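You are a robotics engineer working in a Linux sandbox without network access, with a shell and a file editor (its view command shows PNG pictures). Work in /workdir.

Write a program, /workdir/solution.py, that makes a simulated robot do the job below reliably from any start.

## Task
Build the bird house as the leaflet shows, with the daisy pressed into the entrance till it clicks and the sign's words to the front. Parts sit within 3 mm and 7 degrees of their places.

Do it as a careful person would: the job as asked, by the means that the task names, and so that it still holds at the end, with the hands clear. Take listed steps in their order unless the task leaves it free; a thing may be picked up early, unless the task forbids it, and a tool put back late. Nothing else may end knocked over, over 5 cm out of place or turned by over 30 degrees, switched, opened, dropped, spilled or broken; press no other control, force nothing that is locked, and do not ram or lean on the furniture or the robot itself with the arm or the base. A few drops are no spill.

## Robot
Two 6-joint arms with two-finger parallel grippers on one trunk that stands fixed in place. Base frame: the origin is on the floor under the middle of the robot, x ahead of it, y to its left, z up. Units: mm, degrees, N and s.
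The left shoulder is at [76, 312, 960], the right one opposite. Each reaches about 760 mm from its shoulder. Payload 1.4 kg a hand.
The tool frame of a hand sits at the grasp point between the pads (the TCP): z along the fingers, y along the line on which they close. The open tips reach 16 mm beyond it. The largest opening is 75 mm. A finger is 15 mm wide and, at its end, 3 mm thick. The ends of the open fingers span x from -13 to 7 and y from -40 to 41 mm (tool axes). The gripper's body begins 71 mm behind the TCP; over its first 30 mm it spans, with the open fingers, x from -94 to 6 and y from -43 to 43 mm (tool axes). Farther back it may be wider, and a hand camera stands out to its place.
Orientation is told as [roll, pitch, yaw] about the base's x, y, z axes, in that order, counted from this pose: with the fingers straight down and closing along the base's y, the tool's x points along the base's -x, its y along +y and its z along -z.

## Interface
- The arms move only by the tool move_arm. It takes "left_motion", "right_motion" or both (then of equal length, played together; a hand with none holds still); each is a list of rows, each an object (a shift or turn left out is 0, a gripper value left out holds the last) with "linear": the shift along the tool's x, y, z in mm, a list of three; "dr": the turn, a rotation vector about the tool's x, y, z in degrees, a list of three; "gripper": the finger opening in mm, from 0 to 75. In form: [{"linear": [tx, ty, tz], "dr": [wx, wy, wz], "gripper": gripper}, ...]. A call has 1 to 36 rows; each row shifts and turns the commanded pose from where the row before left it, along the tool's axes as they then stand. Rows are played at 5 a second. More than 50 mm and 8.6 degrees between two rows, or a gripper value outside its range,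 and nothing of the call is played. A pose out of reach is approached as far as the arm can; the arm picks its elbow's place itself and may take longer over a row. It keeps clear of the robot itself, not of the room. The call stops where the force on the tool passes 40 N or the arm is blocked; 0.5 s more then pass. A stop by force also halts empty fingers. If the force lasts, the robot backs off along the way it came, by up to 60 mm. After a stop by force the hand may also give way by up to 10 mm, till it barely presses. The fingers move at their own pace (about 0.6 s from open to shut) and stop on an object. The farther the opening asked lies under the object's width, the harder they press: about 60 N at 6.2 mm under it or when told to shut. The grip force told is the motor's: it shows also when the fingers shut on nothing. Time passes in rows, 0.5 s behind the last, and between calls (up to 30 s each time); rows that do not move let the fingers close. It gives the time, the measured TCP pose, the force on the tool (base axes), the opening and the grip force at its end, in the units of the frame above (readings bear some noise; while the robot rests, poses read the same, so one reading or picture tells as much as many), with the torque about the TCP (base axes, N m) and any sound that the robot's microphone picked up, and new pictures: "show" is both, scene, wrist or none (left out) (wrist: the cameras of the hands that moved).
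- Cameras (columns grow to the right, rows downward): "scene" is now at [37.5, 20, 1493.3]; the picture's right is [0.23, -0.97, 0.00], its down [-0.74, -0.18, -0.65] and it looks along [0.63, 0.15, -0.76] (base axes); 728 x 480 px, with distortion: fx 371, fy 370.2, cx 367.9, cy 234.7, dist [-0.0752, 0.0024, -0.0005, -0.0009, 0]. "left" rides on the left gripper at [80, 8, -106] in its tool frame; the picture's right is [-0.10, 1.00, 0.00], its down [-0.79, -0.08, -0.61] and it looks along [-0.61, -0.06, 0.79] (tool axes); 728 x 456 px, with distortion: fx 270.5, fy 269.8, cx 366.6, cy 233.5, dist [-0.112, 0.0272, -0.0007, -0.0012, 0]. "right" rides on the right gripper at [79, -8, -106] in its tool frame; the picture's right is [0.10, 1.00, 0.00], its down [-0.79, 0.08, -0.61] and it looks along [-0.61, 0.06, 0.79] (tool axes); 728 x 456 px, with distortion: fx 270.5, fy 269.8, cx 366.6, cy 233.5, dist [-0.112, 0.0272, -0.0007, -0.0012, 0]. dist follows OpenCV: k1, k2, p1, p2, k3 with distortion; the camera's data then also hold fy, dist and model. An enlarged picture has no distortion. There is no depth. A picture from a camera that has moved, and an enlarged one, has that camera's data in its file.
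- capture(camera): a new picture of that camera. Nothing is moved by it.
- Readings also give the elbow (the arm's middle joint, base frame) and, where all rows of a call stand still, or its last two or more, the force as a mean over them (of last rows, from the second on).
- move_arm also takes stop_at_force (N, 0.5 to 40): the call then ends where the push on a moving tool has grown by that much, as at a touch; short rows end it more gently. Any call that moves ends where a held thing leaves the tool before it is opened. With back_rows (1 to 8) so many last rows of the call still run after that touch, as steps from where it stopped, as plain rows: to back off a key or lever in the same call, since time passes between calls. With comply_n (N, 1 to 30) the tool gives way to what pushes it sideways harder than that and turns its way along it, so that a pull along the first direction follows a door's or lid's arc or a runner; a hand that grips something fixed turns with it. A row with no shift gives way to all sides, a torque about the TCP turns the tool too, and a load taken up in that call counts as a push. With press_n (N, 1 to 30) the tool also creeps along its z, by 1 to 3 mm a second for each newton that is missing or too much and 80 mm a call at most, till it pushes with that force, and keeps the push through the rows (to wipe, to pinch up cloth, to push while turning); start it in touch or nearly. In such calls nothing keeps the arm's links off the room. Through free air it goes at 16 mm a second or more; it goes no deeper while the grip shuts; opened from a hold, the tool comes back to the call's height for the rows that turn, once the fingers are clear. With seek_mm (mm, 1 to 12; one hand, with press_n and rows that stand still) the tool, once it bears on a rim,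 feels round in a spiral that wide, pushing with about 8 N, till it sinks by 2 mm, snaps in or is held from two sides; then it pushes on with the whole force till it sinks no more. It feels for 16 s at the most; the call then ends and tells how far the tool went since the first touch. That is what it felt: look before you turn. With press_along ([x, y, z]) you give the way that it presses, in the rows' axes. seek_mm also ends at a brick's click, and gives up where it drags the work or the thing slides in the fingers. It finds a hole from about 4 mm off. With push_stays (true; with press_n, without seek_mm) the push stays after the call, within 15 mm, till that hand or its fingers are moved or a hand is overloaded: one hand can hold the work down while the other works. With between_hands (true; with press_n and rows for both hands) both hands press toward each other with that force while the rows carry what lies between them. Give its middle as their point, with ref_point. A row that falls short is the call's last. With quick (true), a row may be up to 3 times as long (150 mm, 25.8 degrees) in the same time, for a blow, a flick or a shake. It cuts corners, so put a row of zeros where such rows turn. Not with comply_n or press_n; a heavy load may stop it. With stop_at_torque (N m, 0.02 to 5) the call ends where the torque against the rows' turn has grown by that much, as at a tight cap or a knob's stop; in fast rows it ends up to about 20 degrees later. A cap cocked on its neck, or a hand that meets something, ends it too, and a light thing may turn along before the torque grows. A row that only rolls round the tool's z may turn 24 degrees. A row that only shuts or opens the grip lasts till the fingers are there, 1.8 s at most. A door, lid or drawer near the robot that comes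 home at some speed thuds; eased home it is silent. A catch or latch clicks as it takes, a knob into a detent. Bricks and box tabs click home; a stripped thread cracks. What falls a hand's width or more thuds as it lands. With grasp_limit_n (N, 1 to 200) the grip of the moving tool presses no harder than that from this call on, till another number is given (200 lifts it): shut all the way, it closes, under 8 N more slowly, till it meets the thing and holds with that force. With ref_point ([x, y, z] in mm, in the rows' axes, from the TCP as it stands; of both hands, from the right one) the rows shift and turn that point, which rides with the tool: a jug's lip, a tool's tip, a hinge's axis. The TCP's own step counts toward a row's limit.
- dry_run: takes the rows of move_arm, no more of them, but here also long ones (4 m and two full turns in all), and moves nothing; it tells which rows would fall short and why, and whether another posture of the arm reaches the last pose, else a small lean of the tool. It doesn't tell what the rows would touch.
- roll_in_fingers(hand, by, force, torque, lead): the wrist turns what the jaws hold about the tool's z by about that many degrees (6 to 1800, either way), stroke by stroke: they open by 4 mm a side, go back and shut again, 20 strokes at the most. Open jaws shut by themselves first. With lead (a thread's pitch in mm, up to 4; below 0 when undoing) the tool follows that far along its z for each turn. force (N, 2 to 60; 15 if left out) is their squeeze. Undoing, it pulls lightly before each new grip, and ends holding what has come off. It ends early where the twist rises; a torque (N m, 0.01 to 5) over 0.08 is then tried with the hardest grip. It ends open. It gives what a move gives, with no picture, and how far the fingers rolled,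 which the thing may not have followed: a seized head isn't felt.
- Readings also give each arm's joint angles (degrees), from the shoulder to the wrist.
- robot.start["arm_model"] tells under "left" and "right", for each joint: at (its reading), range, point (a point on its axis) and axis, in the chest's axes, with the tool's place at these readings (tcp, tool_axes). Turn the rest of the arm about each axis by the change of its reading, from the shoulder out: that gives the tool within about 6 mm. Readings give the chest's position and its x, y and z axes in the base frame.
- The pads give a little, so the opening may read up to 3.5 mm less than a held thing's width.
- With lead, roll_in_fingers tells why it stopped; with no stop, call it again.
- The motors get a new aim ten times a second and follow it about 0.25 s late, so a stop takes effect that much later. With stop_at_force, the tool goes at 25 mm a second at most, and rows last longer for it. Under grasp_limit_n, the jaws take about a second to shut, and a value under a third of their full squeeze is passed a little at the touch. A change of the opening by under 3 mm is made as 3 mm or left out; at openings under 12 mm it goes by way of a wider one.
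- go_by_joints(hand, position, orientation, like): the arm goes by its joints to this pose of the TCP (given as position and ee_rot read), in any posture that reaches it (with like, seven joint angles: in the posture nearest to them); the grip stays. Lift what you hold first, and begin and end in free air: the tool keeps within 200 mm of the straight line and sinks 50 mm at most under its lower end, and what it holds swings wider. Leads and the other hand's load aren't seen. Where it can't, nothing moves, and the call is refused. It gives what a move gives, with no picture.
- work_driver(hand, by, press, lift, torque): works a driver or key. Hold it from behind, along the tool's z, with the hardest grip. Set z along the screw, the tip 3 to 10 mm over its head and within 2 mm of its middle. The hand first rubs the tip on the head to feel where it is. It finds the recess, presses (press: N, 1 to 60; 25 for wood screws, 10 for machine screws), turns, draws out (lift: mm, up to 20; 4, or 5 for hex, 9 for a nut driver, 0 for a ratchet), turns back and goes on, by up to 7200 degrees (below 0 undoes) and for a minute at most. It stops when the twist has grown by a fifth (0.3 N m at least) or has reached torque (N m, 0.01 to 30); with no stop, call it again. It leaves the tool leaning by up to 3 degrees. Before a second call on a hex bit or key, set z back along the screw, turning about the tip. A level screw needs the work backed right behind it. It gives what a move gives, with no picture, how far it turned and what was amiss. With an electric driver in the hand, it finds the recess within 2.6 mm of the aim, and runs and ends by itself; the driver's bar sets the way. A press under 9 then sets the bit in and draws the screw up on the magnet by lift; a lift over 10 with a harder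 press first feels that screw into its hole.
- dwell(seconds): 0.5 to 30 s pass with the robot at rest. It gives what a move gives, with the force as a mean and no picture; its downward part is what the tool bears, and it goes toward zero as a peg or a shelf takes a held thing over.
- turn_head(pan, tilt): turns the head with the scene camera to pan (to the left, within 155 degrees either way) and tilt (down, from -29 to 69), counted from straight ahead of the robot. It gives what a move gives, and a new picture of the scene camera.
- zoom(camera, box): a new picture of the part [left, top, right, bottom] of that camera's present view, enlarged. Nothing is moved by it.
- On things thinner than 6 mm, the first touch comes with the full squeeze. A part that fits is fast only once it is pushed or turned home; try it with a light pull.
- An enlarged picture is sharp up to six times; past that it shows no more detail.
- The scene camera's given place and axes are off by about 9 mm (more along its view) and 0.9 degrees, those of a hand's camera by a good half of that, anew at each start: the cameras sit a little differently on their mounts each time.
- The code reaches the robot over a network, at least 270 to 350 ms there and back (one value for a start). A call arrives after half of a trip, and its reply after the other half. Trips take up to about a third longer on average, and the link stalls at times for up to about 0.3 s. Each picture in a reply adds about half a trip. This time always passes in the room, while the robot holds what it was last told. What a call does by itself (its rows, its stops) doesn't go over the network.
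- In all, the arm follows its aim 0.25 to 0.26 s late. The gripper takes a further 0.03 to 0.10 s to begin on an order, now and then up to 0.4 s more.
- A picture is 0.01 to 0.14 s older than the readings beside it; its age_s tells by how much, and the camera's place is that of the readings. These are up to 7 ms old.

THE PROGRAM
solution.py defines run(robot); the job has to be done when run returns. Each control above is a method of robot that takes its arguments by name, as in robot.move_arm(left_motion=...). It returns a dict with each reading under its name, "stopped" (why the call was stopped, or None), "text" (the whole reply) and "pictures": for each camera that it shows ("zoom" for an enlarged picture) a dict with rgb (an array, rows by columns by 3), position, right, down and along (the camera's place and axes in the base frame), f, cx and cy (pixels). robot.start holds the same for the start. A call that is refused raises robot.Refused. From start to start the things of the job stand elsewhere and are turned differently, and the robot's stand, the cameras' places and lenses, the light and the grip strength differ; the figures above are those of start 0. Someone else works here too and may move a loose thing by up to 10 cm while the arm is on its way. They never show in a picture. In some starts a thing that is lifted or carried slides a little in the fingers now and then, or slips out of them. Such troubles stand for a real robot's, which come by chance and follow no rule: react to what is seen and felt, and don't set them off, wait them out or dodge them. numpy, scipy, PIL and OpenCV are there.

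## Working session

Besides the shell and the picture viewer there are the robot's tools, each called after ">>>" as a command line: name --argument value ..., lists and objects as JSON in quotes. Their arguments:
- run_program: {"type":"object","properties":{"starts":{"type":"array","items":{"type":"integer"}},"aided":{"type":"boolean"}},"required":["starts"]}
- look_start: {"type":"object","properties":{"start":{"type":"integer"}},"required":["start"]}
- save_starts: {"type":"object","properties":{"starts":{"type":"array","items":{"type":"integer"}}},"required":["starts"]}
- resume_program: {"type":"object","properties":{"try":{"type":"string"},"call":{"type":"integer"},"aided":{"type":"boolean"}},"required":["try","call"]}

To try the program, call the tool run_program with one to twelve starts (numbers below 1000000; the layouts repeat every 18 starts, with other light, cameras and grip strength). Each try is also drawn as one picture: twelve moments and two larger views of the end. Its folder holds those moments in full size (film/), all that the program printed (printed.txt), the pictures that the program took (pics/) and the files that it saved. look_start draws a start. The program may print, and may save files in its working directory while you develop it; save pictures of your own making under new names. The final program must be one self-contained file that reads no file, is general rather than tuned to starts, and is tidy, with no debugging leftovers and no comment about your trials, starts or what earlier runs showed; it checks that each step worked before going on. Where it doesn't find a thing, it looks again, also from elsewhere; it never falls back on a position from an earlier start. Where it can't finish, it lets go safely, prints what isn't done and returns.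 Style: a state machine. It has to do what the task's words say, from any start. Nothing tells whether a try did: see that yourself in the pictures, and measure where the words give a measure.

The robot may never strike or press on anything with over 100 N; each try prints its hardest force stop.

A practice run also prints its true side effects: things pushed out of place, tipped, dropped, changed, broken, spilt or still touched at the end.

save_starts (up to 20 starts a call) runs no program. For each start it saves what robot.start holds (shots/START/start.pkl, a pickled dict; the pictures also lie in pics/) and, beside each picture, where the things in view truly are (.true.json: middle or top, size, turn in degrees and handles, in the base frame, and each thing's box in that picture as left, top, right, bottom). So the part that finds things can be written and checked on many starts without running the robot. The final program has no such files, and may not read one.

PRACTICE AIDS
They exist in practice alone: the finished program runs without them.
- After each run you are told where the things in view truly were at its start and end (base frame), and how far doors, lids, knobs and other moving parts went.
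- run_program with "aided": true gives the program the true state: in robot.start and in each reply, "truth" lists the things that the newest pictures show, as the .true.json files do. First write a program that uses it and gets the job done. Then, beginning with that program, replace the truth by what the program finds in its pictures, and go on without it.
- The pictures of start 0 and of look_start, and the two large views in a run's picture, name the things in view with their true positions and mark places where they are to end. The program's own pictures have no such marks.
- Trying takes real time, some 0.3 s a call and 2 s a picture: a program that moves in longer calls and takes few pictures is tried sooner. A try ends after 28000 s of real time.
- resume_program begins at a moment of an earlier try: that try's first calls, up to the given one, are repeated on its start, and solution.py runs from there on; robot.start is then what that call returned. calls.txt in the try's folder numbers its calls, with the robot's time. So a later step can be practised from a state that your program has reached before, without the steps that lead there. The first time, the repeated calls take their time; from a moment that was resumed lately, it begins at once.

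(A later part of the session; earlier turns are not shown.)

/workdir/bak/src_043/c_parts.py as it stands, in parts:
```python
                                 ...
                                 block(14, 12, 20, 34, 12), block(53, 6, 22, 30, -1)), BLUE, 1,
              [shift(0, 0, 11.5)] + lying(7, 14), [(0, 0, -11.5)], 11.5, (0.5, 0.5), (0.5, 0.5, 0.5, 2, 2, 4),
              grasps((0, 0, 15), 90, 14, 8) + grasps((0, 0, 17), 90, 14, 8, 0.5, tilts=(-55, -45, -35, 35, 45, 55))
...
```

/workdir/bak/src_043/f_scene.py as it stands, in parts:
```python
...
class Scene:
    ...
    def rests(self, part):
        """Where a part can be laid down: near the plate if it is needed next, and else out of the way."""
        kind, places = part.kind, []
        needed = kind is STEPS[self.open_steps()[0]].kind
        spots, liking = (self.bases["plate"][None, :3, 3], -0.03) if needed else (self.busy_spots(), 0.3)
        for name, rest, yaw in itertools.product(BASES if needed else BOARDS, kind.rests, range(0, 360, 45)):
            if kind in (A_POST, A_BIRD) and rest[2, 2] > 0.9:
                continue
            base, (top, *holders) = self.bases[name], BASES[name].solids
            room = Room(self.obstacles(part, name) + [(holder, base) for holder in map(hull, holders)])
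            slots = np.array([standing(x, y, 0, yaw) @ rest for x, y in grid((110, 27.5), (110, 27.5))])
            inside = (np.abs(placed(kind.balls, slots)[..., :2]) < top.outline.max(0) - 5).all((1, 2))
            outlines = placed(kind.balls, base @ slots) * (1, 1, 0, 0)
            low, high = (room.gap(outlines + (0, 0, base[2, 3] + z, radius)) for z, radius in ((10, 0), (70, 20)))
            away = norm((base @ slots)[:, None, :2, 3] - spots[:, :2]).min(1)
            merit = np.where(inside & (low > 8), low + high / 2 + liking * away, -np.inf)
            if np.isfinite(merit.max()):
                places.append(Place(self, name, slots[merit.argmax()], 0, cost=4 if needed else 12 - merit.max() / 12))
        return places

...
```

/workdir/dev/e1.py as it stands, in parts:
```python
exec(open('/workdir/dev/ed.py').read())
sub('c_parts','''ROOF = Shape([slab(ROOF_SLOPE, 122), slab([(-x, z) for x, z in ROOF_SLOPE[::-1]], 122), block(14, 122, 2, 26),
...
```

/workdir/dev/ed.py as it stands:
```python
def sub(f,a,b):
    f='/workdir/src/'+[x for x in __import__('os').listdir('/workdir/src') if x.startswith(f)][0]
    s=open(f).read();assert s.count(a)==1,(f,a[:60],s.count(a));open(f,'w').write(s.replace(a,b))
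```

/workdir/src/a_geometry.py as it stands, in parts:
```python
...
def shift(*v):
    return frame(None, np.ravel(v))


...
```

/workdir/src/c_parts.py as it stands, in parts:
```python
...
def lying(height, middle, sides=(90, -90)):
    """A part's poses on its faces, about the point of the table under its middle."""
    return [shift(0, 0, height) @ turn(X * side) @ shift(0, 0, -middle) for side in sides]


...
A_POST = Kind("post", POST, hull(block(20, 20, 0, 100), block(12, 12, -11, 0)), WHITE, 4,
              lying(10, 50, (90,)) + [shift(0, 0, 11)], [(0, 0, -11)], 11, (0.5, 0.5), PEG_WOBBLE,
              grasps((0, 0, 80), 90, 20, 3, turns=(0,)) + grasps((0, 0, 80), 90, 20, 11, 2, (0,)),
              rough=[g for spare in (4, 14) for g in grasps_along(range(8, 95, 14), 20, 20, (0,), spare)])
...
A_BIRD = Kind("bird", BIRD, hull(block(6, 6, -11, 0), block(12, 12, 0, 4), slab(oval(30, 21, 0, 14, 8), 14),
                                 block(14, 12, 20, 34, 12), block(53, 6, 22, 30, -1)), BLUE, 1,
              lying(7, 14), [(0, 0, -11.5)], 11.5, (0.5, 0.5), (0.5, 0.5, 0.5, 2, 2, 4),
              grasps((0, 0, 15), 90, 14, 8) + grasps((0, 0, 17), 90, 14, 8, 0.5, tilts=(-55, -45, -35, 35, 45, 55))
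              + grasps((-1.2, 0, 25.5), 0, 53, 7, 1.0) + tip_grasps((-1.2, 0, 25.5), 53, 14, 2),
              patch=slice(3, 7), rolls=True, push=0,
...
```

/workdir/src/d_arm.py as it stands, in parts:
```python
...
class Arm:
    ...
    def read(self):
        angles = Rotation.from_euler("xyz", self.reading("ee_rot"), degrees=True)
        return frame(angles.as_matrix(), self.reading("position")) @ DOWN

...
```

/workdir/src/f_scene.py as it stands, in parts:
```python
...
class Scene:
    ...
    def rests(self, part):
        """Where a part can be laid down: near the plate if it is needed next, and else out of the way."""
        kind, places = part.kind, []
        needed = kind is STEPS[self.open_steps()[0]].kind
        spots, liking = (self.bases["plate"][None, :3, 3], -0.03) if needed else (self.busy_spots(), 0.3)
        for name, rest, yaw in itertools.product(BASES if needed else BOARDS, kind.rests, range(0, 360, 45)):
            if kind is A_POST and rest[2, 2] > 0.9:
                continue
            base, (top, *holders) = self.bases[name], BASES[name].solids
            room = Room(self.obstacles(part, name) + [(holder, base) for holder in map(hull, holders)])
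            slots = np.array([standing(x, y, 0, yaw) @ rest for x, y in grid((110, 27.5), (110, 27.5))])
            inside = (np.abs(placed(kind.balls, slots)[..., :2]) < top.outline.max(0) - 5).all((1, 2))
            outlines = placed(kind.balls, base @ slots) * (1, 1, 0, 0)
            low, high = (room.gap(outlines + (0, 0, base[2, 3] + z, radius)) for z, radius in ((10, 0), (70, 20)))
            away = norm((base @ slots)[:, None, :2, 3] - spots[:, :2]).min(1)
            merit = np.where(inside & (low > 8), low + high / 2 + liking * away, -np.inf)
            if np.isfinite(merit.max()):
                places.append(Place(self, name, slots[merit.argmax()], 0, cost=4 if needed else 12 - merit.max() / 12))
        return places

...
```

>>> run_program --starts '[236,237,238,239,240,241,242,243,244,245,246,247]'

```text
start 236: the program ran to its end; ended at 1778 s after 908 calls; force stops 0; side effects: none; picture: runs/044_start236/film.png
truly, at the start (base frame, mm): lawn plate middle [557.0, 98.0, 758.0], turned 179.0 degrees; corner post middle [420.0, 497.0, 812.0], turned -90.0 degrees; corner post middle [420.0, 427.0, 812.0], turned -90.0 degrees; corner post middle [421.0, 357.0, 812.0], turned -90.0 degrees; corner post middle [421.0, 287.0, 812.0], turned -90.0 degrees; side wall middle [510.0, 457.0, 806.0], turned -90.0 degrees; side wall middle [511.0, 327.0, 806.0], turned -90.0 degrees; plain gable middle [620.0, 458.0, 833.0], turned -90.0 degrees; entrance gable middle [621.0, 328.0, 833.0], turned -90.0 degrees; pitched roof middle [615.0, -149.0, 802.0], turned -92.0 degrees; picket fence middle [427.0, -103.0, 782.0], turned -92.0 degrees; picket fence middle [423.0, -203.0, 782.0], turned -92.0 degrees; garden sign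 middle [501.0, -285.0, 800.0], turned -92.0 degrees; wooden bird middle [674.0, -299.0, 778.0], turned -23.0 degrees; daisy ring middle [494.0, -148.0, 768.0], turned 70.0 degrees; art brush middle [390.0, -490.0, 755.0], turned -90.0 degrees
truly, at the end (base frame, mm): lawn plate middle [449.0, 71.0, 758.0], turned -91.0 degrees; corner post middle [430.0, 114.0, 811.0], turned -91.0 degrees; corner post middle [514.0, 113.0, 811.0], turned -91.0 degrees; corner post middle [429.0, 29.0, 811.0], turned -1.0 degrees; side wall middle [472.0, 113.0, 816.0], turned 179.0 degrees; entrance gable middle [429.0, 72.0, 843.0], turned -90.0 degrees; pitched roof middle [471.0, 72.0, 900.0], turned -91.0 degrees; picket fence middle [382.0, 132.0, 780.0], turned -91.0 degrees; picket fence middle [380.0, 12.0, 780.0], turned -91.0 degrees; garden sign middle [404.0, 145.0, 798.0], turned -90.0 degrees; wooden bird middle [674.0, -299.0, 778.0], turned -23.0 degrees; daisy ring middle [424.0, 72.0, 850.0], turned 90.0 degrees; art brush middle [390.0, -490.0, 755.0], turned -90.0 degrees; gel swatch tile middle [490.0, -490.0, 751.0], turned -90.0 degrees; gel pot lid middle [500.0, -630.0, 783.0], turned -90.0 degrees; gel pot middle [500.0, -630.0, 768.0], turned -90.0 degrees
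Setback: the post has slid in the fingers.
   at call 70
Setback: the post sticks on its way in.
   at call 182
Setback: the plain gable has slid in the fingers.
   at call 455
Setback: the roof has slid in the fingers.
   at call 795
Setback: the bird cannot be brought to its place.
   at call 893
Setback: the bird cannot be brought to its place.
   at call 896
Setback: the bird cannot be brought to its place.
   at call 899
Setback: the bird cannot be brought to its place.
   at call 902
Setback: the bird cannot be brought to its place.
   at call 905
Setback: the bird cannot be brought to its place.
   at call 908
Not done: bird.
cpu 419.312490519 calls 908 t 1776.0

start 237: the program ran to its end; ended at 1402 s after 761 calls; force stops 0; side effects: none; picture: runs/044_start237/film.png
truly, at the start (base frame, mm): lawn plate middle [331.0, 16.0, 758.0], turned -99.0 degrees; corner post middle [224.0, 416.0, 812.0], turned -92.0 degrees; corner post middle [221.0, 346.0, 812.0], turned -92.0 degrees; corner post middle [219.0, 276.0, 812.0], turned -93.0 degrees; corner post middle [216.0, 206.0, 812.0], turned -92.0 degrees; side wall middle [312.0, 372.0, 806.0], turned -92.0 degrees; side wall middle [307.0, 242.0, 806.0], turned -92.0 degrees; plain gable middle [422.0, 368.0, 833.0], turned -92.0 degrees; entrance gable middle [417.0, 238.0, 833.0], turned -92.0 degrees; pitched roof middle [436.0, -233.0, 802.0], turned -96.0 degrees; picket fence middle [252.0, -172.0, 782.0], turned -96.0 degrees; picket fence middle [241.0, -271.0, 782.0], turned -96.0 degrees; garden sign middle [311.0, -360.0, 800.0], turned -96.0 degrees; wooden bird middle [425.0, -376.0, 779.0], turned -96.0 degrees; daisy ring middle [325.0, -214.0, 768.0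], turned 32.0 degrees; roof board middle [352.0, -269.0, 759.0], turned -96.0 degrees
truly, at the end (base frame, mm): lawn plate middle [413.0, 24.0, 758.0], turned -94.0 degrees; corner post middle [390.0, -17.0, 811.0], turned 176.0 degrees; corner post middle [396.0, 67.0, 811.0], turned -91.0 degrees; entrance gable middle [393.0, 25.0, 843.0], turned -94.0 degrees; pitched roof middle [435.0, 23.0, 900.0], turned -93.0 degrees; picket fence middle [349.0, 89.0, 780.0], turned 86.0 degrees; picket fence middle [341.0, -32.0, 780.0], turned -94.0 degrees; garden sign middle [371.0, 100.0, 798.0], turned -94.0 degrees; wooden bird middle [434.0, 25.0, 957.0], turned -93.0 degrees; daisy ring middle [388.0, 25.0, 850.0], turned -94.0 degrees; art brush middle [190.0, -590.0, 755.0], turned -90.0 degrees; gel swatch tile middle [290.0, -500.0, 751.0], turned -90.0 degrees; gel swatch tile middle [290.0, -590.0, 751.0], turned -90.0 degrees; thirty second key middle [457.0, -559.0, 849.0], slid to -0.0 (shut 0.0, open 2.0); sixty second key middle [457.0, -589.0, 849.0], slid to -0.0 (shut 0.0, open 2.0); gel pot lid middle [300.0, -730.0, 783.0], turned -90.0 degrees
truly, parts that move: thirty second key slides from 0 (shut) to 2 (open) mm: -0 at the start, -0 to -0 on the way, -0 at the end; sixty second key slides from 0 (shut) to 2 (open) mm: -0 at the start, -0 to -0 on the way, -0 at the end
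Setback: the sign has slid in the fingers.
   at call 505
The bird house is built.
cpu 146.893140246 calls 761 t 1399.9

start 238: the program ran to its end; ended at 2938 s after 1492 calls; force stops 0; side effects: none; picture: runs/044_start238/film.png
truly, at the start (base frame, mm): lawn plate middle [410.0, 16.0, 758.0], turned -88.0 degrees; corner post middle [288.0, 426.0, 812.0], turned -93.0 degrees; corner post middle [285.0, 356.0, 812.0], turned -93.0 degrees; corner post middle [282.0, 287.0, 812.0], turned -93.0 degrees; corner post middle [278.0, 217.0, 812.0], turned -93.0 degrees; side wall middle [376.0, 382.0, 806.0], turned -93.0 degrees; side wall middle [370.0, 252.0, 806.0], turned -93.0 degrees; plain gable middle [486.0, 377.0, 833.0], turned -93.0 degrees; entrance gable middle [480.0, 247.0, 833.0], turned -93.0 degrees; pitched roof middle [486.0, -233.0, 802.0], turned -91.0 degrees; picket fence middle [297.0, -188.0, 782.0], turned -91.0 degrees; picket fence middle [295.0, -288.0, 782.0], turned -91.0 degrees; garden sign middle [373.0, -370.0, 800.0], turned -91.0 degrees; wooden bird middle [538.0, -393.0, 778.0], turned -162.0 degrees; daisy ring middle [354.0, -225.0, 768.0], turned -152.0 degrees; gel swatch tile middle [340.0, -500.0, 751.0], turned -90.0 degrees
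truly, at the end (base frame, mm): lawn plate middle [438.0, 27.0, 758.0], turned -92.0 degrees; corner post middle [416.0, -14.0, 811.0], turned 175.0 degrees; corner post middle [503.0, 66.0, 811.0], turned 177.0 degrees; corner post middle [500.0, -18.0, 811.0], turned -2.0 degrees; corner post middle [419.0, 70.0, 811.0], turned 0.0 degrees; side wall middle [462.0, 68.0, 816.0], turned 177.0 degrees; side wall middle [459.0, -16.0, 816.0], turned 177.0 degrees; plain gable middle [502.0, 25.0, 843.0], turned -92.0 degrees; entrance gable middle [418.0, 28.0, 843.0], turned -92.0 degrees; pitched roof middle [487.0, -230.0, 802.0], turned -92.0 degrees; picket fence middle [376.0, -274.0, 781.0], turned 124.0 degrees; picket fence middle [372.0, 90.0, 780.0], turned -93.0 degrees; garden sign middle [395.0, 102.0, 798.0], turned -92.0 degrees; wooden bird middle [537.0, -391.0, 778.0], turned -162.0 degrees; daisy ring middle [413.0, 28.0, 850.0], turned 88.0 degrees; art brush middle [240.0, -590.0, 755.0], turned -90.0 degrees
truly, parts that move: thirty second key slides from 0 (shut) to 2 (open) mm: -0 at the start, -0 to -0 on the way, -0 at the end
Setback: the post has slid in the fingers.
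   at call 244
Setback: the fence has slid in the fingers.
   at call 691
Setback: the fence does not go in.
   at call 850
Setback: the fence does not go in.
   at call 1006
Setback: the fence does not go in.
   at call 1161
Setback: the fence does not go in.
   at call 1321
Not done: fence, roof, bird.
cpu 618.749535456 calls 1492 t 2938.1

start 239: the program ran to its end; ended at 1347 s after 725 calls; force stops 0; side effects: none; picture: runs/044_start239/film.png
truly, at the start (base frame, mm): lawn plate middle [438.0, 105.0, 758.0], turned -94.0 degrees; corner post middle [337.0, 483.0, 812.0], turned -88.0 degrees; corner post middle [339.0, 413.0, 812.0], turned -88.0 degrees; corner post middle [341.0, 343.0, 812.0], turned -88.0 degrees; corner post middle [343.0, 273.0, 812.0], turned -88.0 degrees; side wall middle [428.0, 446.0, 806.0], turned -88.0 degrees; side wall middle [432.0, 316.0, 806.0], turned -88.0 degrees; plain gable middle [538.0, 449.0, 833.0], turned -88.0 degrees; entrance gable middle [542.0, 319.0, 833.0], turned -88.0 degrees; pitched roof middle [516.0, -145.0, 802.0], turned -90.0 degrees; picket fence middle [326.0, -105.0, 782.0], turned -90.0 degrees; picket fence middle [326.0, -205.0, 782.0], turned -90.0 degrees; garden sign middle [406.0, -285.0, 800.0], turned -90.0 degrees; wooden bird middle [521.0, -288.0, 779.0], turned -90.0 degrees; daisy ring middle [412.0, -183.0, 768.0], turned -94.0 degrees; art brush middle [290.0, -490.0, 755.0], turned -90.0 degrees
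truly, at the end (base frame, mm): lawn plate middle [421.0, 71.0, 758.0], turned -91.0 degrees; corner post middle [401.0, 29.0, 811.0], turned -91.0 degrees; corner post middle [486.0, 112.0, 811.0], turned -91.0 degrees; corner post middle [401.0, 113.0, 811.0], turned -88.0 degrees; side wall middle [444.0, 112.0, 816.0], turned 179.0 degrees; plain gable middle [485.0, 71.0, 843.0], turned -91.0 degrees; entrance gable middle [401.0, 70.0, 843.0], turned -91.0 degrees; pitched roof middle [443.0, 71.0, 900.0], turned -90.0 degrees; picket fence middle [354.0, 132.0, 780.0], turned -91.0 degrees; picket fence middle [352.0, 11.0, 780.0], turned -91.0 degrees; garden sign middle [376.0, 144.0, 798.0], turned -91.0 degrees; wooden bird middle [443.0, 72.0, 957.0], turned -90.0 degrees; daisy ring middle [396.0, 71.0, 850.0], turned 89.0 degrees; art brush middle [290.0, -490.0, 755.0], turned -90.0 degrees; gel pot lid middle [400.0, -630.0, 783.0], turned -90.0 degrees; gel swatch tile middle [390.0, -490.0, 751.0], turned -90.0 degrees
truly, parts that move: thirty second key slides from 0 (shut) to 2 (open) mm: -0 at the start, -0 to -0 on the way, -0 at the end; sixty second key slides from 0 (shut) to 2 (open) mm: -0 at the start, -0 to -0 on the way, -0 at the end
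Setback: the fence has slid in the fingers.
   at call 606
Setback: the fence has slid in the fingers.
   at call 616
The bird house is built.
cpu 143.181620189 calls 725 t 1344.4

start 240: the program ran to its end; ended at 1575 s after 815 calls; force stops 0; side effects: none; picture: runs/044_start240/film.png
truly, at the start (base frame, mm): lawn plate middle [396.0, -26.0, 758.0], turned 15.0 degrees; corner post middle [233.0, 387.0, 812.0], turned -86.0 degrees; corner post middle [238.0, 317.0, 812.0], turned -86.0 degrees; corner post middle [243.0, 247.0, 812.0], turned -86.0 degrees; corner post middle [248.0, 177.0, 812.0], turned -86.0 degrees; side wall middle [326.0, 353.0, 806.0], turned -86.0 degrees; side wall middle [335.0, 223.0, 806.0], turned -86.0 degrees; plain gable middle [436.0, 361.0, 833.0], turned -86.0 degrees; entrance gable middle [445.0, 231.0, 833.0], turned -86.0 degrees; pitched roof middle [442.0, -221.0, 799.0], turned -4.0 degrees; picket fence middle [235.0, -210.0, 782.0], turned -90.0 degrees; picket fence middle [235.0, -310.0, 782.0], turned -90.0 degrees; garden sign middle [315.0, -390.0, 800.0], turned -90.0 degrees; wooden bird middle [430.0, -394.0, 779.0], turned -90.0 degrees; daisy ring middle [199.0, -391.0, 768.0], turned 156.0 degrees; roof board middle [345.0, -295.0, 759.0], turned -90.0 degrees
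truly, at the end (base frame, mm): lawn plate middle [439.0, 31.0, 758.0], turned -91.0 degrees; corner post middle [418.0, -11.0, 811.0], turned 177.0 degrees; corner post middle [420.0, 73.0, 811.0], turned -179.0 degrees; entrance gable middle [419.0, 31.0, 843.0], turned -92.0 degrees; pitched roof middle [460.0, 31.0, 900.0], turned -91.0 degrees; picket fence middle [372.0, 92.0, 780.0], turned -91.0 degrees; picket fence middle [370.0, -28.0, 780.0], turned 89.0 degrees; garden sign middle [394.0, 104.0, 798.0], turned -91.0 degrees; wooden bird middle [460.0, 32.0, 957.0], turned -90.0 degrees; daisy ring middle [414.0, 31.0, 850.0], turned 83.0 degrees; art brush middle [190.0, -590.0, 755.0], turned -90.0 degrees; gel swatch tile middle [290.0, -500.0, 751.0], turned -90.0 degrees; gel swatch tile middle [290.0, -590.0, 751.0], turned -90.0 degrees; thirty second key middle [457.0, -559.0, 849.0], slid to -0.0 (shut 0.0, open 2.0); sixty second key middle [457.0, -589.0, 849.0], slid to -0.0 (shut 0.0, open 2.0); gel pot lid middle [300.0, -730.0, 783.0], turned -90.0 degrees
truly, parts that move: thirty second key slides from 0 (shut) to 2 (open) mm: -0 at the start, -0 to -0 on the way, -0 at the end; sixty second key slides from 0 (shut) to 2 (open) mm: -0 at the start, -0 to -0 on the way, -0 at the end
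Setback: the post has slid in the fingers.
   at call 214
Setback: the fingers are stopped short of the daisy.
   at call 462
Setback: the fence has slid in the fingers.
   at call 580
The bird house is built.
cpu 201.038016432 calls 815 t 1572.9

start 241: the program ran to its end; ended at 826 s after 414 calls; force stops 0; side effects: none; picture: runs/044_start241/film.png
truly, at the start (base frame, mm): lawn plate middle [478.0, -51.0, 758.0], turned -11.0 degrees; corner post middle [381.0, 350.0, 812.0], turned -89.0 degrees; corner post middle [382.0, 280.0, 812.0], turned -89.0 degrees; corner post middle [383.0, 210.0, 812.0], turned -89.0 degrees; corner post middle [384.0, 140.0, 812.0], turned -89.0 degrees; side wall middle [472.0, 311.0, 806.0], turned -89.0 degrees; side wall middle [473.0, 181.0, 806.0], turned -89.0 degrees; plain gable middle [582.0, 312.0, 833.0], turned -89.0 degrees; entrance gable middle [583.0, 182.0, 833.0], turned -89.0 degrees; pitched roof middle [575.0, -300.0, 802.0], turned -90.0 degrees; picket fence middle [385.0, -260.0, 782.0], turned -90.0 degrees; picket fence middle [385.0, -360.0, 782.0], turned -90.0 degrees; garden sign middle [465.0, -440.0, 800.0], turned -90.0 degrees; wooden bird middle [650.0, -454.0, 772.0], turned 34.0 degrees; daisy ring middle [350.0, -466.0, 768.0], turned -155.0 degrees; art brush middle [340.0, -640.0, 755.0], turned -90.0 degrees
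truly, at the end (base frame, mm): lawn plate middle [434.0, -22.0, 758.0], turned -86.0 degrees; corner post middle [417.0, -65.0, 811.0], turned -176.0 degrees; corner post middle [495.0, 24.0, 811.0], turned -176.0 degrees; corner post middle [501.0, -60.0, 811.0], turned -86.0 degrees; corner post middle [412.0, 18.0, 811.0], turned -177.0 degrees; side wall middle [453.0, 21.0, 816.0], turned -177.0 degrees; side wall middle [458.0, -62.0, 816.0], turned -177.0 degrees; plain gable middle [530.0, 284.0, 770.0], turned -28.0 degrees; entrance gable middle [583.0, 182.0, 833.0], turned -89.0 degrees; pitched roof middle [575.0, -300.0, 802.0], turned -90.0 degrees; picket fence middle [385.0, -260.0, 782.0], turned -90.0 degrees; picket fence middle [385.0, -360.0, 782.0], turned -90.0 degrees; garden sign middle [465.0, -440.0, 800.0], turned -90.0 degrees; wooden bird middle [650.0, -454.0, 772.0], turned 34.0 degrees; daisy ring middle [350.0, -466.0, 768.0], turned -155.0 degrees; art brush middle [340.0, -640.0, 755.0], turned -90.0 degrees
Setback: the post has slid in the fingers.
   at call 136
Setback: the post has slid in the fingers.
   at call 218
Setback: the plain gable has slid in the fingers.
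   at call 387
Setback: the plain gable cannot be brought to its place.
   at call 402
Setback: the plain gable cannot be brought to its place.
   at call 405
Setback: the plain gable cannot be brought to its place.
   at call 408
Setback: the plain gable cannot be brought to its place.
   at call 411
Setback: the plain gable cannot be brought to its place.
   at call 414
Not done: plain gable, entrance gable, daisy, sign, fence, fence, roof, bird.
cpu 133.635157967 calls 414 t 824.4

start 242: the program ran to its end; ended at 809 s after 390 calls; force stops 0; side effects: none; picture: runs/044_start242/film.png
truly, at the start (base frame, mm): lawn plate middle [533.0, 44.0, 758.0], turned 106.0 degrees; corner post middle [436.0, 457.0, 812.0], turned -86.0 degrees; corner post middle [440.0, 387.0, 812.0], turned -86.0 degrees; corner post middle [445.0, 317.0, 812.0], turned -86.0 degrees; corner post middle [449.0, 247.0, 812.0], turned -86.0 degrees; side wall middle [528.0, 423.0, 806.0], turned -86.0 degrees; side wall middle [536.0, 293.0, 806.0], turned -86.0 degrees; plain gable middle [638.0, 429.0, 833.0], turned -86.0 degrees; entrance gable middle [646.0, 300.0, 833.0], turned -86.0 degrees; pitched roof middle [625.0, -200.0, 802.0], turned -90.0 degrees; picket fence middle [435.0, -160.0, 782.0], turned -90.0 degrees; picket fence middle [435.0, -260.0, 782.0], turned -90.0 degrees; garden sign middle [515.0, -340.0, 800.0], turned -90.0 degrees; wooden bird middle [702.0, -363.0, 772.0], turned -160.0 degrees; daisy ring middle [505.0, -170.0, 768.0], turned -90.0 degrees; art brush middle [390.0, -540.0, 755.0], turned -90.0 degrees
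truly, at the end (base frame, mm): lawn plate middle [415.0, -14.0, 758.0], turned -88.0 degrees; corner post middle [394.0, 27.0, 811.0], turned -88.0 degrees; corner post middle [431.0, 17.0, 776.0], turned -55.0 degrees; corner post middle [480.0, -54.0, 811.0], turned -88.0 degrees; corner post middle [396.0, -56.0, 811.0], turned 92.0 degrees; side wall middle [531.0, 415.0, 752.0], turned -37.0 degrees; side wall middle [439.0, -55.0, 816.0], turned -178.0 degrees; plain gable middle [700.0, -4.0, 833.0], turned -178.0 degrees; entrance gable middle [579.0, -13.0, 837.0], turned -178.0 degrees; pitched roof middle [622.0, -204.0, 802.0], turned -88.0 degrees; picket fence middle [432.0, -168.0, 782.0], turned -89.0 degrees; picket fence middle [434.0, -268.0, 782.0], turned -89.0 degrees; garden sign middle [516.0, -347.0, 800.0], turned -89.0 degrees; wooden bird middle [702.0, -363.0, 772.0], turned -160.0 degrees; daisy ring middle [502.0, -177.0, 768.0], turned -89.0 degrees; art brush middle [390.0, -540.0, 755.0], turned -90.0 degrees
Setback: the post has slid in the fingers.
   at call 175
Setback: the plate or board is not where it was.
   at call 359
Setback: the left arm was stopped on its way.
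   at call 360
Setback: the left board is not to be seen.
   at call 364
Setback: the left board is not to be seen.
   at call 367
Setback: the left board is not to be seen.
   at call 370
Setback: the left board is not to be seen.
   at call 373
Setback: the left board is not to be seen.
   at call 376
Setback: the left board is not to be seen.
   at call 379
Setback: the left board is not to be seen.
   at call 382
Setback: the left board is not to be seen.
   at call 385
Not done: side wall, plain gable, entrance gable, daisy, sign, fence, fence, roof, bird.
cpu 166.437074335 calls 390 t 809.1

start 243: the program ran to its end; ended at 2009 s after 945 calls; force stops 0; side effects: none; picture: runs/044_start243/film.png
truly, at the start (base frame, mm): lawn plate middle [477.0, -12.0, 758.0], turned 6.0 degrees; corner post middle [381.0, 370.0, 812.0], turned -84.0 degrees; corner post middle [388.0, 300.0, 812.0], turned -84.0 degrees; corner post middle [395.0, 230.0, 812.0], turned -84.0 degrees; corner post middle [402.0, 161.0, 812.0], turned -84.0 degrees; side wall middle [475.0, 339.0, 806.0], turned -84.0 degrees; side wall middle [488.0, 209.0, 806.0], turned -84.0 degrees; plain gable middle [584.0, 350.0, 833.0], turned -84.0 degrees; entrance gable middle [597.0, 220.0, 833.0], turned -84.0 degrees; pitched roof middle [559.0, -237.0, 802.0], turned -88.0 degrees; picket fence middle [368.0, -202.0, 782.0], turned -88.0 degrees; picket fence middle [370.0, -302.0, 782.0], turned -88.0 degrees; garden sign middle [452.0, -380.0, 800.0], turned -88.0 degrees; wooden bird middle [605.0, -391.0, 778.0], turned -162.0 degrees; daisy ring middle [426.0, -289.0, 768.0], turned -77.0 degrees; art brush middle [340.0, -590.0, 755.0], turned -90.0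 degrees
truly, at the end (base frame, mm): lawn plate middle [431.0, 20.0, 758.0], turned -92.0 degrees; corner post middle [410.0, -21.0, 811.0], turned -94.0 degrees; corner post middle [497.0, 60.0, 811.0], turned -93.0 degrees; corner post middle [413.0, 63.0, 811.0], turned 88.0 degrees; side wall middle [455.0, 61.0, 816.0], turned 177.0 degrees; entrance gable middle [412.0, 21.0, 843.0], turned -91.0 degrees; pitched roof middle [454.0, 19.0, 900.0], turned -92.0 degrees; picket fence middle [365.0, 82.0, 780.0], turned -91.0 degrees; picket fence middle [361.0, -38.0, 780.0], turned -92.0 degrees; garden sign middle [388.0, 94.0, 798.0], turned -93.0 degrees; wooden bird middle [605.0, -392.0, 778.0], turned -162.0 degrees; daisy ring middle [407.0, 21.0, 850.0], turned 88.0 degrees; art brush middle [340.0, -590.0, 755.0], turned -90.0 degrees; gel swatch tile middle [440.0, -500.0, 751.0], turned -90.0 degrees; gel swatch tile middle [440.0, -590.0, 751.0], turned -90.0 degrees; gel pot lid middle [450.0, -730.0, 783.0], turned -90.0 degrees
truly, parts that move: thirty second key slides from 0 (shut) to 2 (open) mm: -0 at the start, -0 to -0 on the way, -0 at the end
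Setback: the bird is not where it was.
   at call 834
Setback: the bird is not where it was.
   at call 876
Setback: the bird is not where it was.
   at call 918
Setback: the bird is not where it was.
   at call 944
Not done: bird.
cpu 626.722014297 calls 945 t 2008.4

start 244: the program ran to its end; ended at 1879 s after 836 calls; force stops 0; side effects: none; picture: runs/044_start244/film.png
truly, at the start (base frame, mm): lawn plate middle [501.0, 76.0, 758.0], turned -93.0 degrees; corner post middle [386.0, 466.0, 812.0], turned -95.0 degrees; corner post middle [380.0, 396.0, 812.0], turned -95.0 degrees; corner post middle [375.0, 327.0, 812.0], turned -95.0 degrees; corner post middle [369.0, 257.0, 812.0], turned -95.0 degrees; side wall middle [473.0, 419.0, 806.0], turned -95.0 degrees; side wall middle [462.0, 289.0, 806.0], turned -95.0 degrees; plain gable middle [582.0, 410.0, 833.0], turned -95.0 degrees; entrance gable middle [572.0, 281.0, 833.0], turned -95.0 degrees; pitched roof middle [584.0, -189.0, 802.0], turned -88.0 degrees; picket fence middle [393.0, -155.0, 782.0], turned -88.0 degrees; picket fence middle [396.0, -255.0, 782.0], turned -88.0 degrees; garden sign middle [478.0, -332.0, 800.0], turned -88.0 degrees; wooden bird middle [624.0, -337.0, 778.0], turned -149.0 degrees; daisy ring middle [474.0, -211.0, 768.0], turned -177.0 degrees; art brush middle [340.0, -540.0, 755.0], turned -90.0 degrees
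truly, at the end (base frame, mm): lawn plate middle [428.0, 32.0, 758.0], turned -93.0 degrees; corner post middle [406.0, -9.0, 811.0], turned -94.0 degrees; corner post middle [494.0, 72.0, 811.0], turned -93.0 degrees; corner post middle [410.0, 75.0, 811.0], turned -93.0 degrees; side wall middle [453.0, 73.0, 816.0], turned 178.0 degrees; entrance gable middle [408.0, 33.0, 843.0], turned -93.0 degrees; pitched roof middle [451.0, 31.0, 900.0], turned -92.0 degrees; picket fence middle [363.0, 95.0, 780.0], turned -92.0 degrees; picket fence middle [357.0, -24.0, 780.0], turned -93.0 degrees; garden sign middle [385.0, 108.0, 798.0], turned -92.0 degrees; wooden bird middle [623.0, -337.0, 778.0], turned -149.0 degrees; daisy ring middle [403.0, 33.0, 850.0], turned 87.0 degrees; art brush middle [340.0, -540.0, 755.0], turned -90.0 degrees; gel swatch tile middle [440.0, -540.0, 751.0], turned -90.0 degrees; gel swatch tile middle [440.0, -450.0, 751.0], turned -90.0 degrees; gel pot lid middle [450.0, -680.0, 783.0], turned -90.0 degrees
truly, parts that move: thirty second key slides from 0 (shut) to 2 (open) mm: -0 at the start, -0 to -0 on the way, -0 at the end; sixty second key slides from 0 (shut) to 2 (open) mm: -0 at the start, -0 to -0 on the way, -0 at the end
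Setback: the plain gable has slid in the fingers.
   at call 352
Setback: the bird is not where it was.
   at call 701
Setback: the bird is not where it was.
   at call 733
Setback: the bird is not where it was.
   at call 823
Setback: the bird is not where it was.
   at call 835
Not done: bird.
cpu 499.284797698 calls 836 t 1878.7

start 245: the program ran to its end; ended at 2000 s after 1074 calls; force stops 0; side effects: none; picture: runs/044_start245/film.png
truly, at the start (base frame, mm): lawn plate middle [550.0, -13.0, 758.0], turned 92.0 degrees; corner post middle [415.0, 366.0, 812.0], turned -84.0 degrees; corner post middle [423.0, 296.0, 812.0], turned -84.0 degrees; corner post middle [431.0, 227.0, 812.0], turned -84.0 degrees; corner post middle [439.0, 157.0, 812.0], turned -84.0 degrees; side wall middle [509.0, 336.0, 806.0], turned -84.0 degrees; side wall middle [524.0, 207.0, 806.0], turned -84.0 degrees; plain gable middle [619.0, 348.0, 833.0], turned -84.0 degrees; entrance gable middle [633.0, 219.0, 833.0], turned -84.0 degrees; pitched roof middle [613.0, -246.0, 802.0], turned -91.0 degrees; picket fence middle [424.0, -203.0, 782.0], turned -91.0 degrees; picket fence middle [422.0, -303.0, 782.0], turned -91.0 degrees; garden sign middle [501.0, -384.0, 800.0], turned -91.0 degrees; daisy ring middle [501.0, -268.0, 768.0], turned -120.0 degrees; roof board middle [532.0, -290.0, 759.0], turned -91.0 degrees; gel swatch tile middle [490.0, -500.0, 751.0], turned -90.0 degrees
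truly, at the end (base frame, mm): lawn plate middle [447.0, 18.0, 758.0], turned -89.0 degrees; corner post middle [426.0, 60.0, 811.0], turned -90.0 degrees; corner post middle [510.0, 61.0, 811.0], turned -90.0 degrees; corner post middle [511.0, -23.0, 811.0], turned 1.0 degrees; corner post middle [427.0, -24.0, 811.0], turned 90.0 degrees; side wall middle [470.0, -23.0, 816.0], turned -179.0 degrees; side wall middle [502.0, 257.0, 806.0], turned -127.0 degrees; plain gable middle [618.0, 348.0, 833.0], turned -84.0 degrees; entrance gable middle [633.0, 219.0, 833.0], turned -84.0 degrees; pitched roof middle [613.0, -246.0, 802.0], turned -91.0 degrees; picket fence middle [424.0, -203.0, 782.0], turned -91.0 degrees; picket fence middle [422.0, -303.0, 782.0], turned -91.0 degrees; garden sign middle [501.0, -384.0, 800.0], turned -91.0 degrees; wooden bird middle [656.0, -378.0, 778.0], turned 24.0 degrees; daisy ring middle [501.0, -268.0, 768.0], turned -120.0 degrees; art brush middle [390.0, -590.0, 755.0], turned -90.0 degrees
Setback: the plate or board is not where it was.
   at call 214
Setback: the left arm was stopped on its way.
   at call 216
Setback: the post does not go in.
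   at call 376
Setback: the post has slid in the fingers.
   at call 527
Setback: the side wall does not go in.
   at call 769
Setback: the side wall is not to be seen in its place.
   at call 908
Setback: the side wall has slid in the fingers.
   at call 1021
Setback: the side wall cannot be brought to its place.
   at call 1074
Not done: side wall, plain gable, entrance gable, daisy, sign, fence, fence, roof, bird.
cpu 523.074809475 calls 1074 t 1998.5

start 246: the program ran to its end; ended at 2553 s after 1145 calls; force stops 0; side effects: none; picture: runs/044_start246/film.png
truly, at the start (base frame, mm): lawn plate middle [350.0, 42.0, 758.0], turned -82.0 degrees; corner post middle [223.0, 446.0, 812.0], turned -88.0 degrees; corner post middle [226.0, 376.0, 812.0], turned -88.0 degrees; corner post middle [228.0, 306.0, 812.0], turned -88.0 degrees; corner post middle [231.0, 236.0, 812.0], turned -88.0 degrees; side wall middle [315.0, 409.0, 806.0], turned -88.0 degrees; side wall middle [319.0, 279.0, 806.0], turned -88.0 degrees; plain gable middle [425.0, 413.0, 833.0], turned -88.0 degrees; entrance gable middle [429.0, 283.0, 833.0], turned -88.0 degrees; pitched roof middle [418.0, -203.0, 802.0], turned -89.0 degrees; picket fence middle [227.0, -168.0, 782.0], turned -89.0 degrees; picket fence middle [230.0, -268.0, 782.0], turned -89.0 degrees; garden sign middle [312.0, -346.0, 800.0], turned -89.0 degrees; wooden bird middle [468.0, -333.0, 778.0], turned -167.0 degrees; daisy ring middle [260.0, -373.0, 768.0], turned -1.0 degrees; roof board middle [339.0, -250.0, 759.0], turned -89.0 degrees
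truly, at the end (base frame, mm): lawn plate middle [423.0, 22.0, 758.0], turned -89.0 degrees; corner post middle [404.0, -20.0, 811.0], turned 90.0 degrees; corner post middle [486.0, 65.0, 811.0], turned 180.0 degrees; corner post middle [402.0, 64.0, 811.0], turned -87.0 degrees; side wall middle [445.0, 65.0, 816.0], turned -179.0 degrees; entrance gable middle [403.0, 21.0, 843.0], turned -89.0 degrees; pitched roof middle [444.0, 22.0, 900.0], turned -89.0 degrees; picket fence middle [354.0, 81.0, 780.0], turned -90.0 degrees; picket fence middle [356.0, -39.0, 780.0], turned -89.0 degrees; garden sign middle [376.0, 94.0, 798.0], turned -90.0 degrees; wooden bird middle [468.0, -333.0, 778.0], turned -167.0 degrees; daisy ring middle [398.0, 21.0, 850.0], turned 91.0 degrees; art brush middle [190.0, -540.0, 755.0], turned -90.0 degrees; gel swatch tile middle [290.0, -540.0, 751.0], turned -90.0 degrees; gel swatch tile middle [290.0, -450.0, 751.0], turned -90.0 degrees; gel pot lid middle [300.0, -680.0, 783.0], turned -90.0 degrees
truly, parts that move: thirty second key slides from 0 (shut) to 2 (open) mm: -0 at the start, -0 to -0 on the way, -0 at the end; sixty second key slides from 0 (shut) to 2 (open) mm: -0 at the start, -0 to -0 on the way, -0 at the end
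Setback: the sign has slid in the fingers.
   at call 764
Setback: the bird is not where it was.
   at call 1104
Setback: the bird is not where it was.
   at call 1124
Setback: the bird is not where it was.
   at call 1144
Not done: bird.
cpu 663.898454939 calls 1145 t 2552.8

start 247: the program ran to its end; ended at 1650 s after 825 calls; force stops 0; side effects: none; picture: runs/044_start247/film.png
truly, at the start (base frame, mm): lawn plate middle [456.0, -74.0, 758.0], turned -168.0 degrees; corner post middle [279.0, 340.0, 812.0], turned -91.0 degrees; corner post middle [278.0, 270.0, 812.0], turned -91.0 degrees; corner post middle [277.0, 200.0, 812.0], turned -91.0 degrees; corner post middle [276.0, 130.0, 812.0], turned -91.0 degrees; side wall middle [368.0, 299.0, 806.0], turned -91.0 degrees; side wall middle [366.0, 169.0, 806.0], turned -91.0 degrees; plain gable middle [478.0, 297.0, 833.0], turned -91.0 degrees; entrance gable middle [476.0, 167.0, 833.0], turned -91.0 degrees; pitched roof middle [465.0, -292.0, 802.0], turned -91.0 degrees; picket fence middle [276.0, -250.0, 782.0], turned -91.0 degrees; picket fence middle [275.0, -350.0, 782.0], turned -91.0 degrees; garden sign middle [354.0, -431.0, 800.0], turned -91.0 degrees; wooden bird middle [572.0, -418.0, 757.0], turned 91.0 degrees; daisy ring middle [351.0, -286.0, 768.0], turned -29.0 degrees; roof board middle [385.0, -336.0, 759.0], turned -91.0 degrees
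truly, at the end (base frame, mm): lawn plate middle [426.0, -25.0, 758.0], turned -90.0 degrees; corner post middle [407.0, 17.0, 811.0], turned -178.0 degrees; corner post middle [491.0, 16.0, 811.0], turned -2.0 degrees; corner post middle [406.0, -67.0, 811.0], turned -3.0 degrees; plain gable middle [490.0, -27.0, 843.0], turned -90.0 degrees; entrance gable middle [407.0, -25.0, 843.0], turned -91.0 degrees; pitched roof middle [447.0, -26.0, 900.0], turned -91.0 degrees; picket fence middle [359.0, 35.0, 780.0], turned -91.0 degrees; picket fence middle [358.0, -85.0, 780.0], turned 89.0 degrees; garden sign middle [381.0, 48.0, 798.0], turned -91.0 degrees; wooden bird middle [447.0, -24.0, 957.0], turned -90.0 degrees; daisy ring middle [401.0, -25.0, 850.0], turned -90.0 degrees; art brush middle [240.0, -640.0, 755.0], turned -90.0 degrees; gel swatch tile middle [340.0, -550.0, 751.0], turned -90.0 degrees; gel swatch tile middle [340.0, -640.0, 751.0], turned -90.0 degrees; blue t-shirt middle [321.0, 743.0, 782.0], its own corners (two of the hem, then the upper outer ends) [[325.0, 664.0, 751.0], [317.0, 736.0, 751.0], [419.0, 792.0, 751.0], [244.0, 688.0, 751.0]], the middle of its top edge [343.0, 827.0, 755.0], 21% lying open
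truly, parts that move: thirty second key slides from 0 (shut) to 2 (open) mm: -0 at the start, -0 to -0 on the way, -0 at the end; sixty second key slides from 0 (shut) to 2 (open) mm: -0 at the start, -0 to -0 on the way, -0 at the end
Setback: the roof has slid in the fingers.
   at call 655
The bird house is built.
cpu 232.658042799 calls 825 t 1647.9
```

```bash
cd /workdir && cat > /tmp/e.py <<'E'
exec(open('/workdir/dev/ed.py').read())
sub('c_parts','''              lying(7, 14), [(0, 0, -11.5)]''','''              [shift(0, 0, 11.5)] + lying(7, 14), [(0, 0, -11.5)]''')
sub('f_scene','''            if kind is A_POST and rest[2, 2] > 0.9:''','''            if kind in (A_POST, A_BIRD) and rest[2, 2] > 0.9:''')
E
python /tmp/e.py
for d in runs/044*; do echo "== $d"; awk '/^# SLIDE/{printf "\n%s %s |",n,$0; f=1; c=0} /^# (release)/{if(f)printf " OK(%d)",c; f=0} /^# pick/{f=0} /holderr/{c++; if(f&&c<4){s=$0; sub(/.*holderr/,"",s); gsub(/ +/," ",s); split(s,a,/[][ ]+/); printf " (%s,%s,%s°)",a[2],a[4],a[6]}} /Setback/{if(f){s=$0;sub(/# Setback: the /,"",s);printf " <%s>",s}} $1!="#"{n=$1}' $d/spy.txt | sed 's/# SLIDE//; s/ in the fingers.//g'; echo; done | cut -c1-230
```

```text
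== runs/044_start236

58  post 12.0 -0.0 | (0.9,-0.8,0.1°) <post has slid> (1.,-1.,0.1°) (0.9,-0.8,0.2°) OK(4)
440  plain gable 4.7 8.2 | (0.5,1.,0.3°) <plain gable has slid> (0.5,1.,0.3°) (0.4,1.,0.4°) OK(4)
513  entrance gable 6.6 -0.0 | (-0.7,2.1,0.6°) (-0.4,1.2,0.4°) (-0.4,1.2,0.4°) OK(4)
638  sign 2.5 -0.0 | (0.2,-0.8,-0.4°) (0.2,-0.8,-0.4°) (0.3,-0.8,-0.5°) OK(3)
729  fence 1.7 5.6 | (-1.1,0.1,-0.1°) (-1.,-0.,-0.1°) (-1.1,0.,0.°) OK(4)
782  roof 8.7 1.9 | (-0.2,-0.8,-0.1°) <roof has slid> (-0.2,-0.8,-0.1°) (-0.2,-0.8,-0.°) OK(9)
== runs/044_start237

492  sign 11.6 -4.5 | (-0.2,-1.7,0.1°) <sign has slid> (0.2,-1.5,-0.3°) (0.3,-1.6,-0.4°) OK(10)
577  fence 1.9 0.0 | (-0.8,0.5,0.2°) (-0.7,0.4,0.2°) (-0.6,0.3,0.2°) OK(4)
660  roof 5.9 0.0 | (-0.3,-0.3,-0.1°) (-0.2,-0.3,-0.1°) OK(2)
== runs/044_start238

186  post 3.8 -0.0 | (-0.5,-2.1,1.6°) (-0.4,-2.5,1.7°) (-0.2,-2.7,1.5°) OK(3)
231  post 12.5 -2.5 | (-0.5,-2.8,1.3°) <post has slid> (-0.4,-2.9,1.2°) (-0.6,-2.7,1.3°) OK(4)
290  side wall 3.3 0.0 | (-0.6,-0.1,-0.1°) (0.2,-0.2,-0.7°) (0.2,-0.2,-0.7°) OK(4)
1353  fence 4.2 0.6 | (-0.7,2.2,-0.3°) (-0.7,2.2,-0.4°) (-0.6,2.3,-0.5°) OK(10)
== runs/044_start239

556  fence 2.9 -2.1 | (-0.7,1.1,1.3°) (-0.6,1.2,1.2°) (-0.6,1.2,1.2°) OK(3)
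594  fence 9.7 -2.3 | (-5.7,-2.4,25.8°) <fence has slid> (1.,-1.9,-0.1°) <fence has slid> (1.,-1.8,-0.1°) OK(5)
651  roof 4.8 -2.5 | (0.2,-1.1,0.°) (-0.1,-0.6,-0.°) (-0.1,-0.5,-0.°) OK(3)
692  bird 2.0 -0.0 | (-1.2,0.,-0.2°) (-1.2,0.,-0.3°) OK(2)
== runs/044_start240

202  post 23.6 0.0 | (-0.1,0.2,0.5°) <post has slid> (-0.,0.2,0.5°) (-0.,0.1,0.5°) OK(4)
564  fence 12.9 -2.6 | (-0.1,-0.1,0.7°) <fence has slid> (-0.,-0.1,0.7°) (-0.1,-0.,0.6°) OK(4)
771  bird 1.7 0.0 | (0.4,-0.1,-0.1°) (0.3,0.2,-0.°) (0.3,0.2,0.1°) OK(4)
== runs/044_start241

124  post 19.5 0.0 | (-0.1,-0.4,0.4°) <post has slid> (-0.,-0.5,0.3°) (-0.1,-0.3,0.4°) OK(3)
206  post 12.2 4.1 | (0.9,-0.9,-0.2°) <post has slid> (0.6,-0.6,-0.°) (0.6,-0.7,-0.°) OK(4)
375  plain gable 7.0 -6.1 | (-0.5,-1.1,0.9°) <plain gable has slid> <plain gable cannot be brought to its place.> <plain gable cannot be brought to its place.> <plain gable cannot be brought to its place.> <plain gable cannot be b
== runs/044_start242

162  post 14.5 8.3 | (0.7,-1.,0.8°) <post has slid> (0.9,-1.,0.6°) (0.8,-0.7,0.8°) OK(3)
== runs/044_start243

627  sign 2.7 -1.0 | (-0.5,1.4,0.3°) (-0.4,1.3,0.2°) (-0.5,1.3,0.2°) OK(4)
676  fence 2.2 -0.8 | (0.6,-0.2,0.5°) (0.6,-0.1,0.3°) (0.6,-0.2,0.5°) OK(3)
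== runs/044_start244

336  plain gable 8.0 1.3 | (-0.2,0.,0.3°) <plain gable has slid> (-0.3,0.,0.4°) (-0.2,-0.,0.4°) OK(5)
573  fence 2.2 4.5 | (-1.3,0.1,1.8°) (-1.1,0.1,1.3°) (-1.1,0.,1.4°) OK(3)
615  fence 2.1 -0.0 | (-0.3,-1.,0.4°) (-0.2,-1.,0.2°) (-0.3,-0.9,0.4°) OK(3)
== runs/044_start245

465  post 3.7 -0.0 | (-0.3,-1.2,1.°) (-0.2,-1.3,1.°) (-0.2,-1.4,1.°) OK(3)
514  post 20.0 -0.0 | (0.7,-1.9,0.1°) <post has slid> (0.8,-2.3,0.1°) (0.8,-2.1,0.1°) OK(4)
1008  side wall 3.0 5.8 | (-1.2,2.9,3.2°) <side wall has slid> <side wall cannot be brought to its place.>
== runs/044_start246

751  sign 11.6 -4.5 | (0.5,-1.6,0.9°) <sign has slid> (0.6,-1.6,0.7°) (1.1,-1.6,0.4°) OK(5)
815  fence 5.8 0.0 | (-1.1,4.8,0.3°) (1.3,5.9,-0.5°) (1.3,5.9,-0.5°) OK(3)
918  fence 7.1 0.0 | (-2.1,6.8,0.1°) (-2.1,6.7,0.2°) (-2.1,6.8,-0.1°) OK(3)
== runs/044_start247

57  post 6.6 3.4 | (0.6,-0.3,-0.°) (0.5,-0.2,0.°) (0.4,-0.1,0.°) OK(4)
296  side wall 5.0 0.0 | (-0.5,-0.9,0.1°) (-0.5,-0.9,0.1°) (-0.5,-1.,0.1°) OK(3)
340  plain gable 6.2 0.1 | (-0.5,0.8,0.5°) (-0.5,0.7,0.6°) OK(2)
642  roof 6.8 -0.0 | (-2.7,-3.7,0.9°) <roof has slid> (-2.8,-3.6,0.9°) (-2.7,-3.6,0.9°) OK(4)
```

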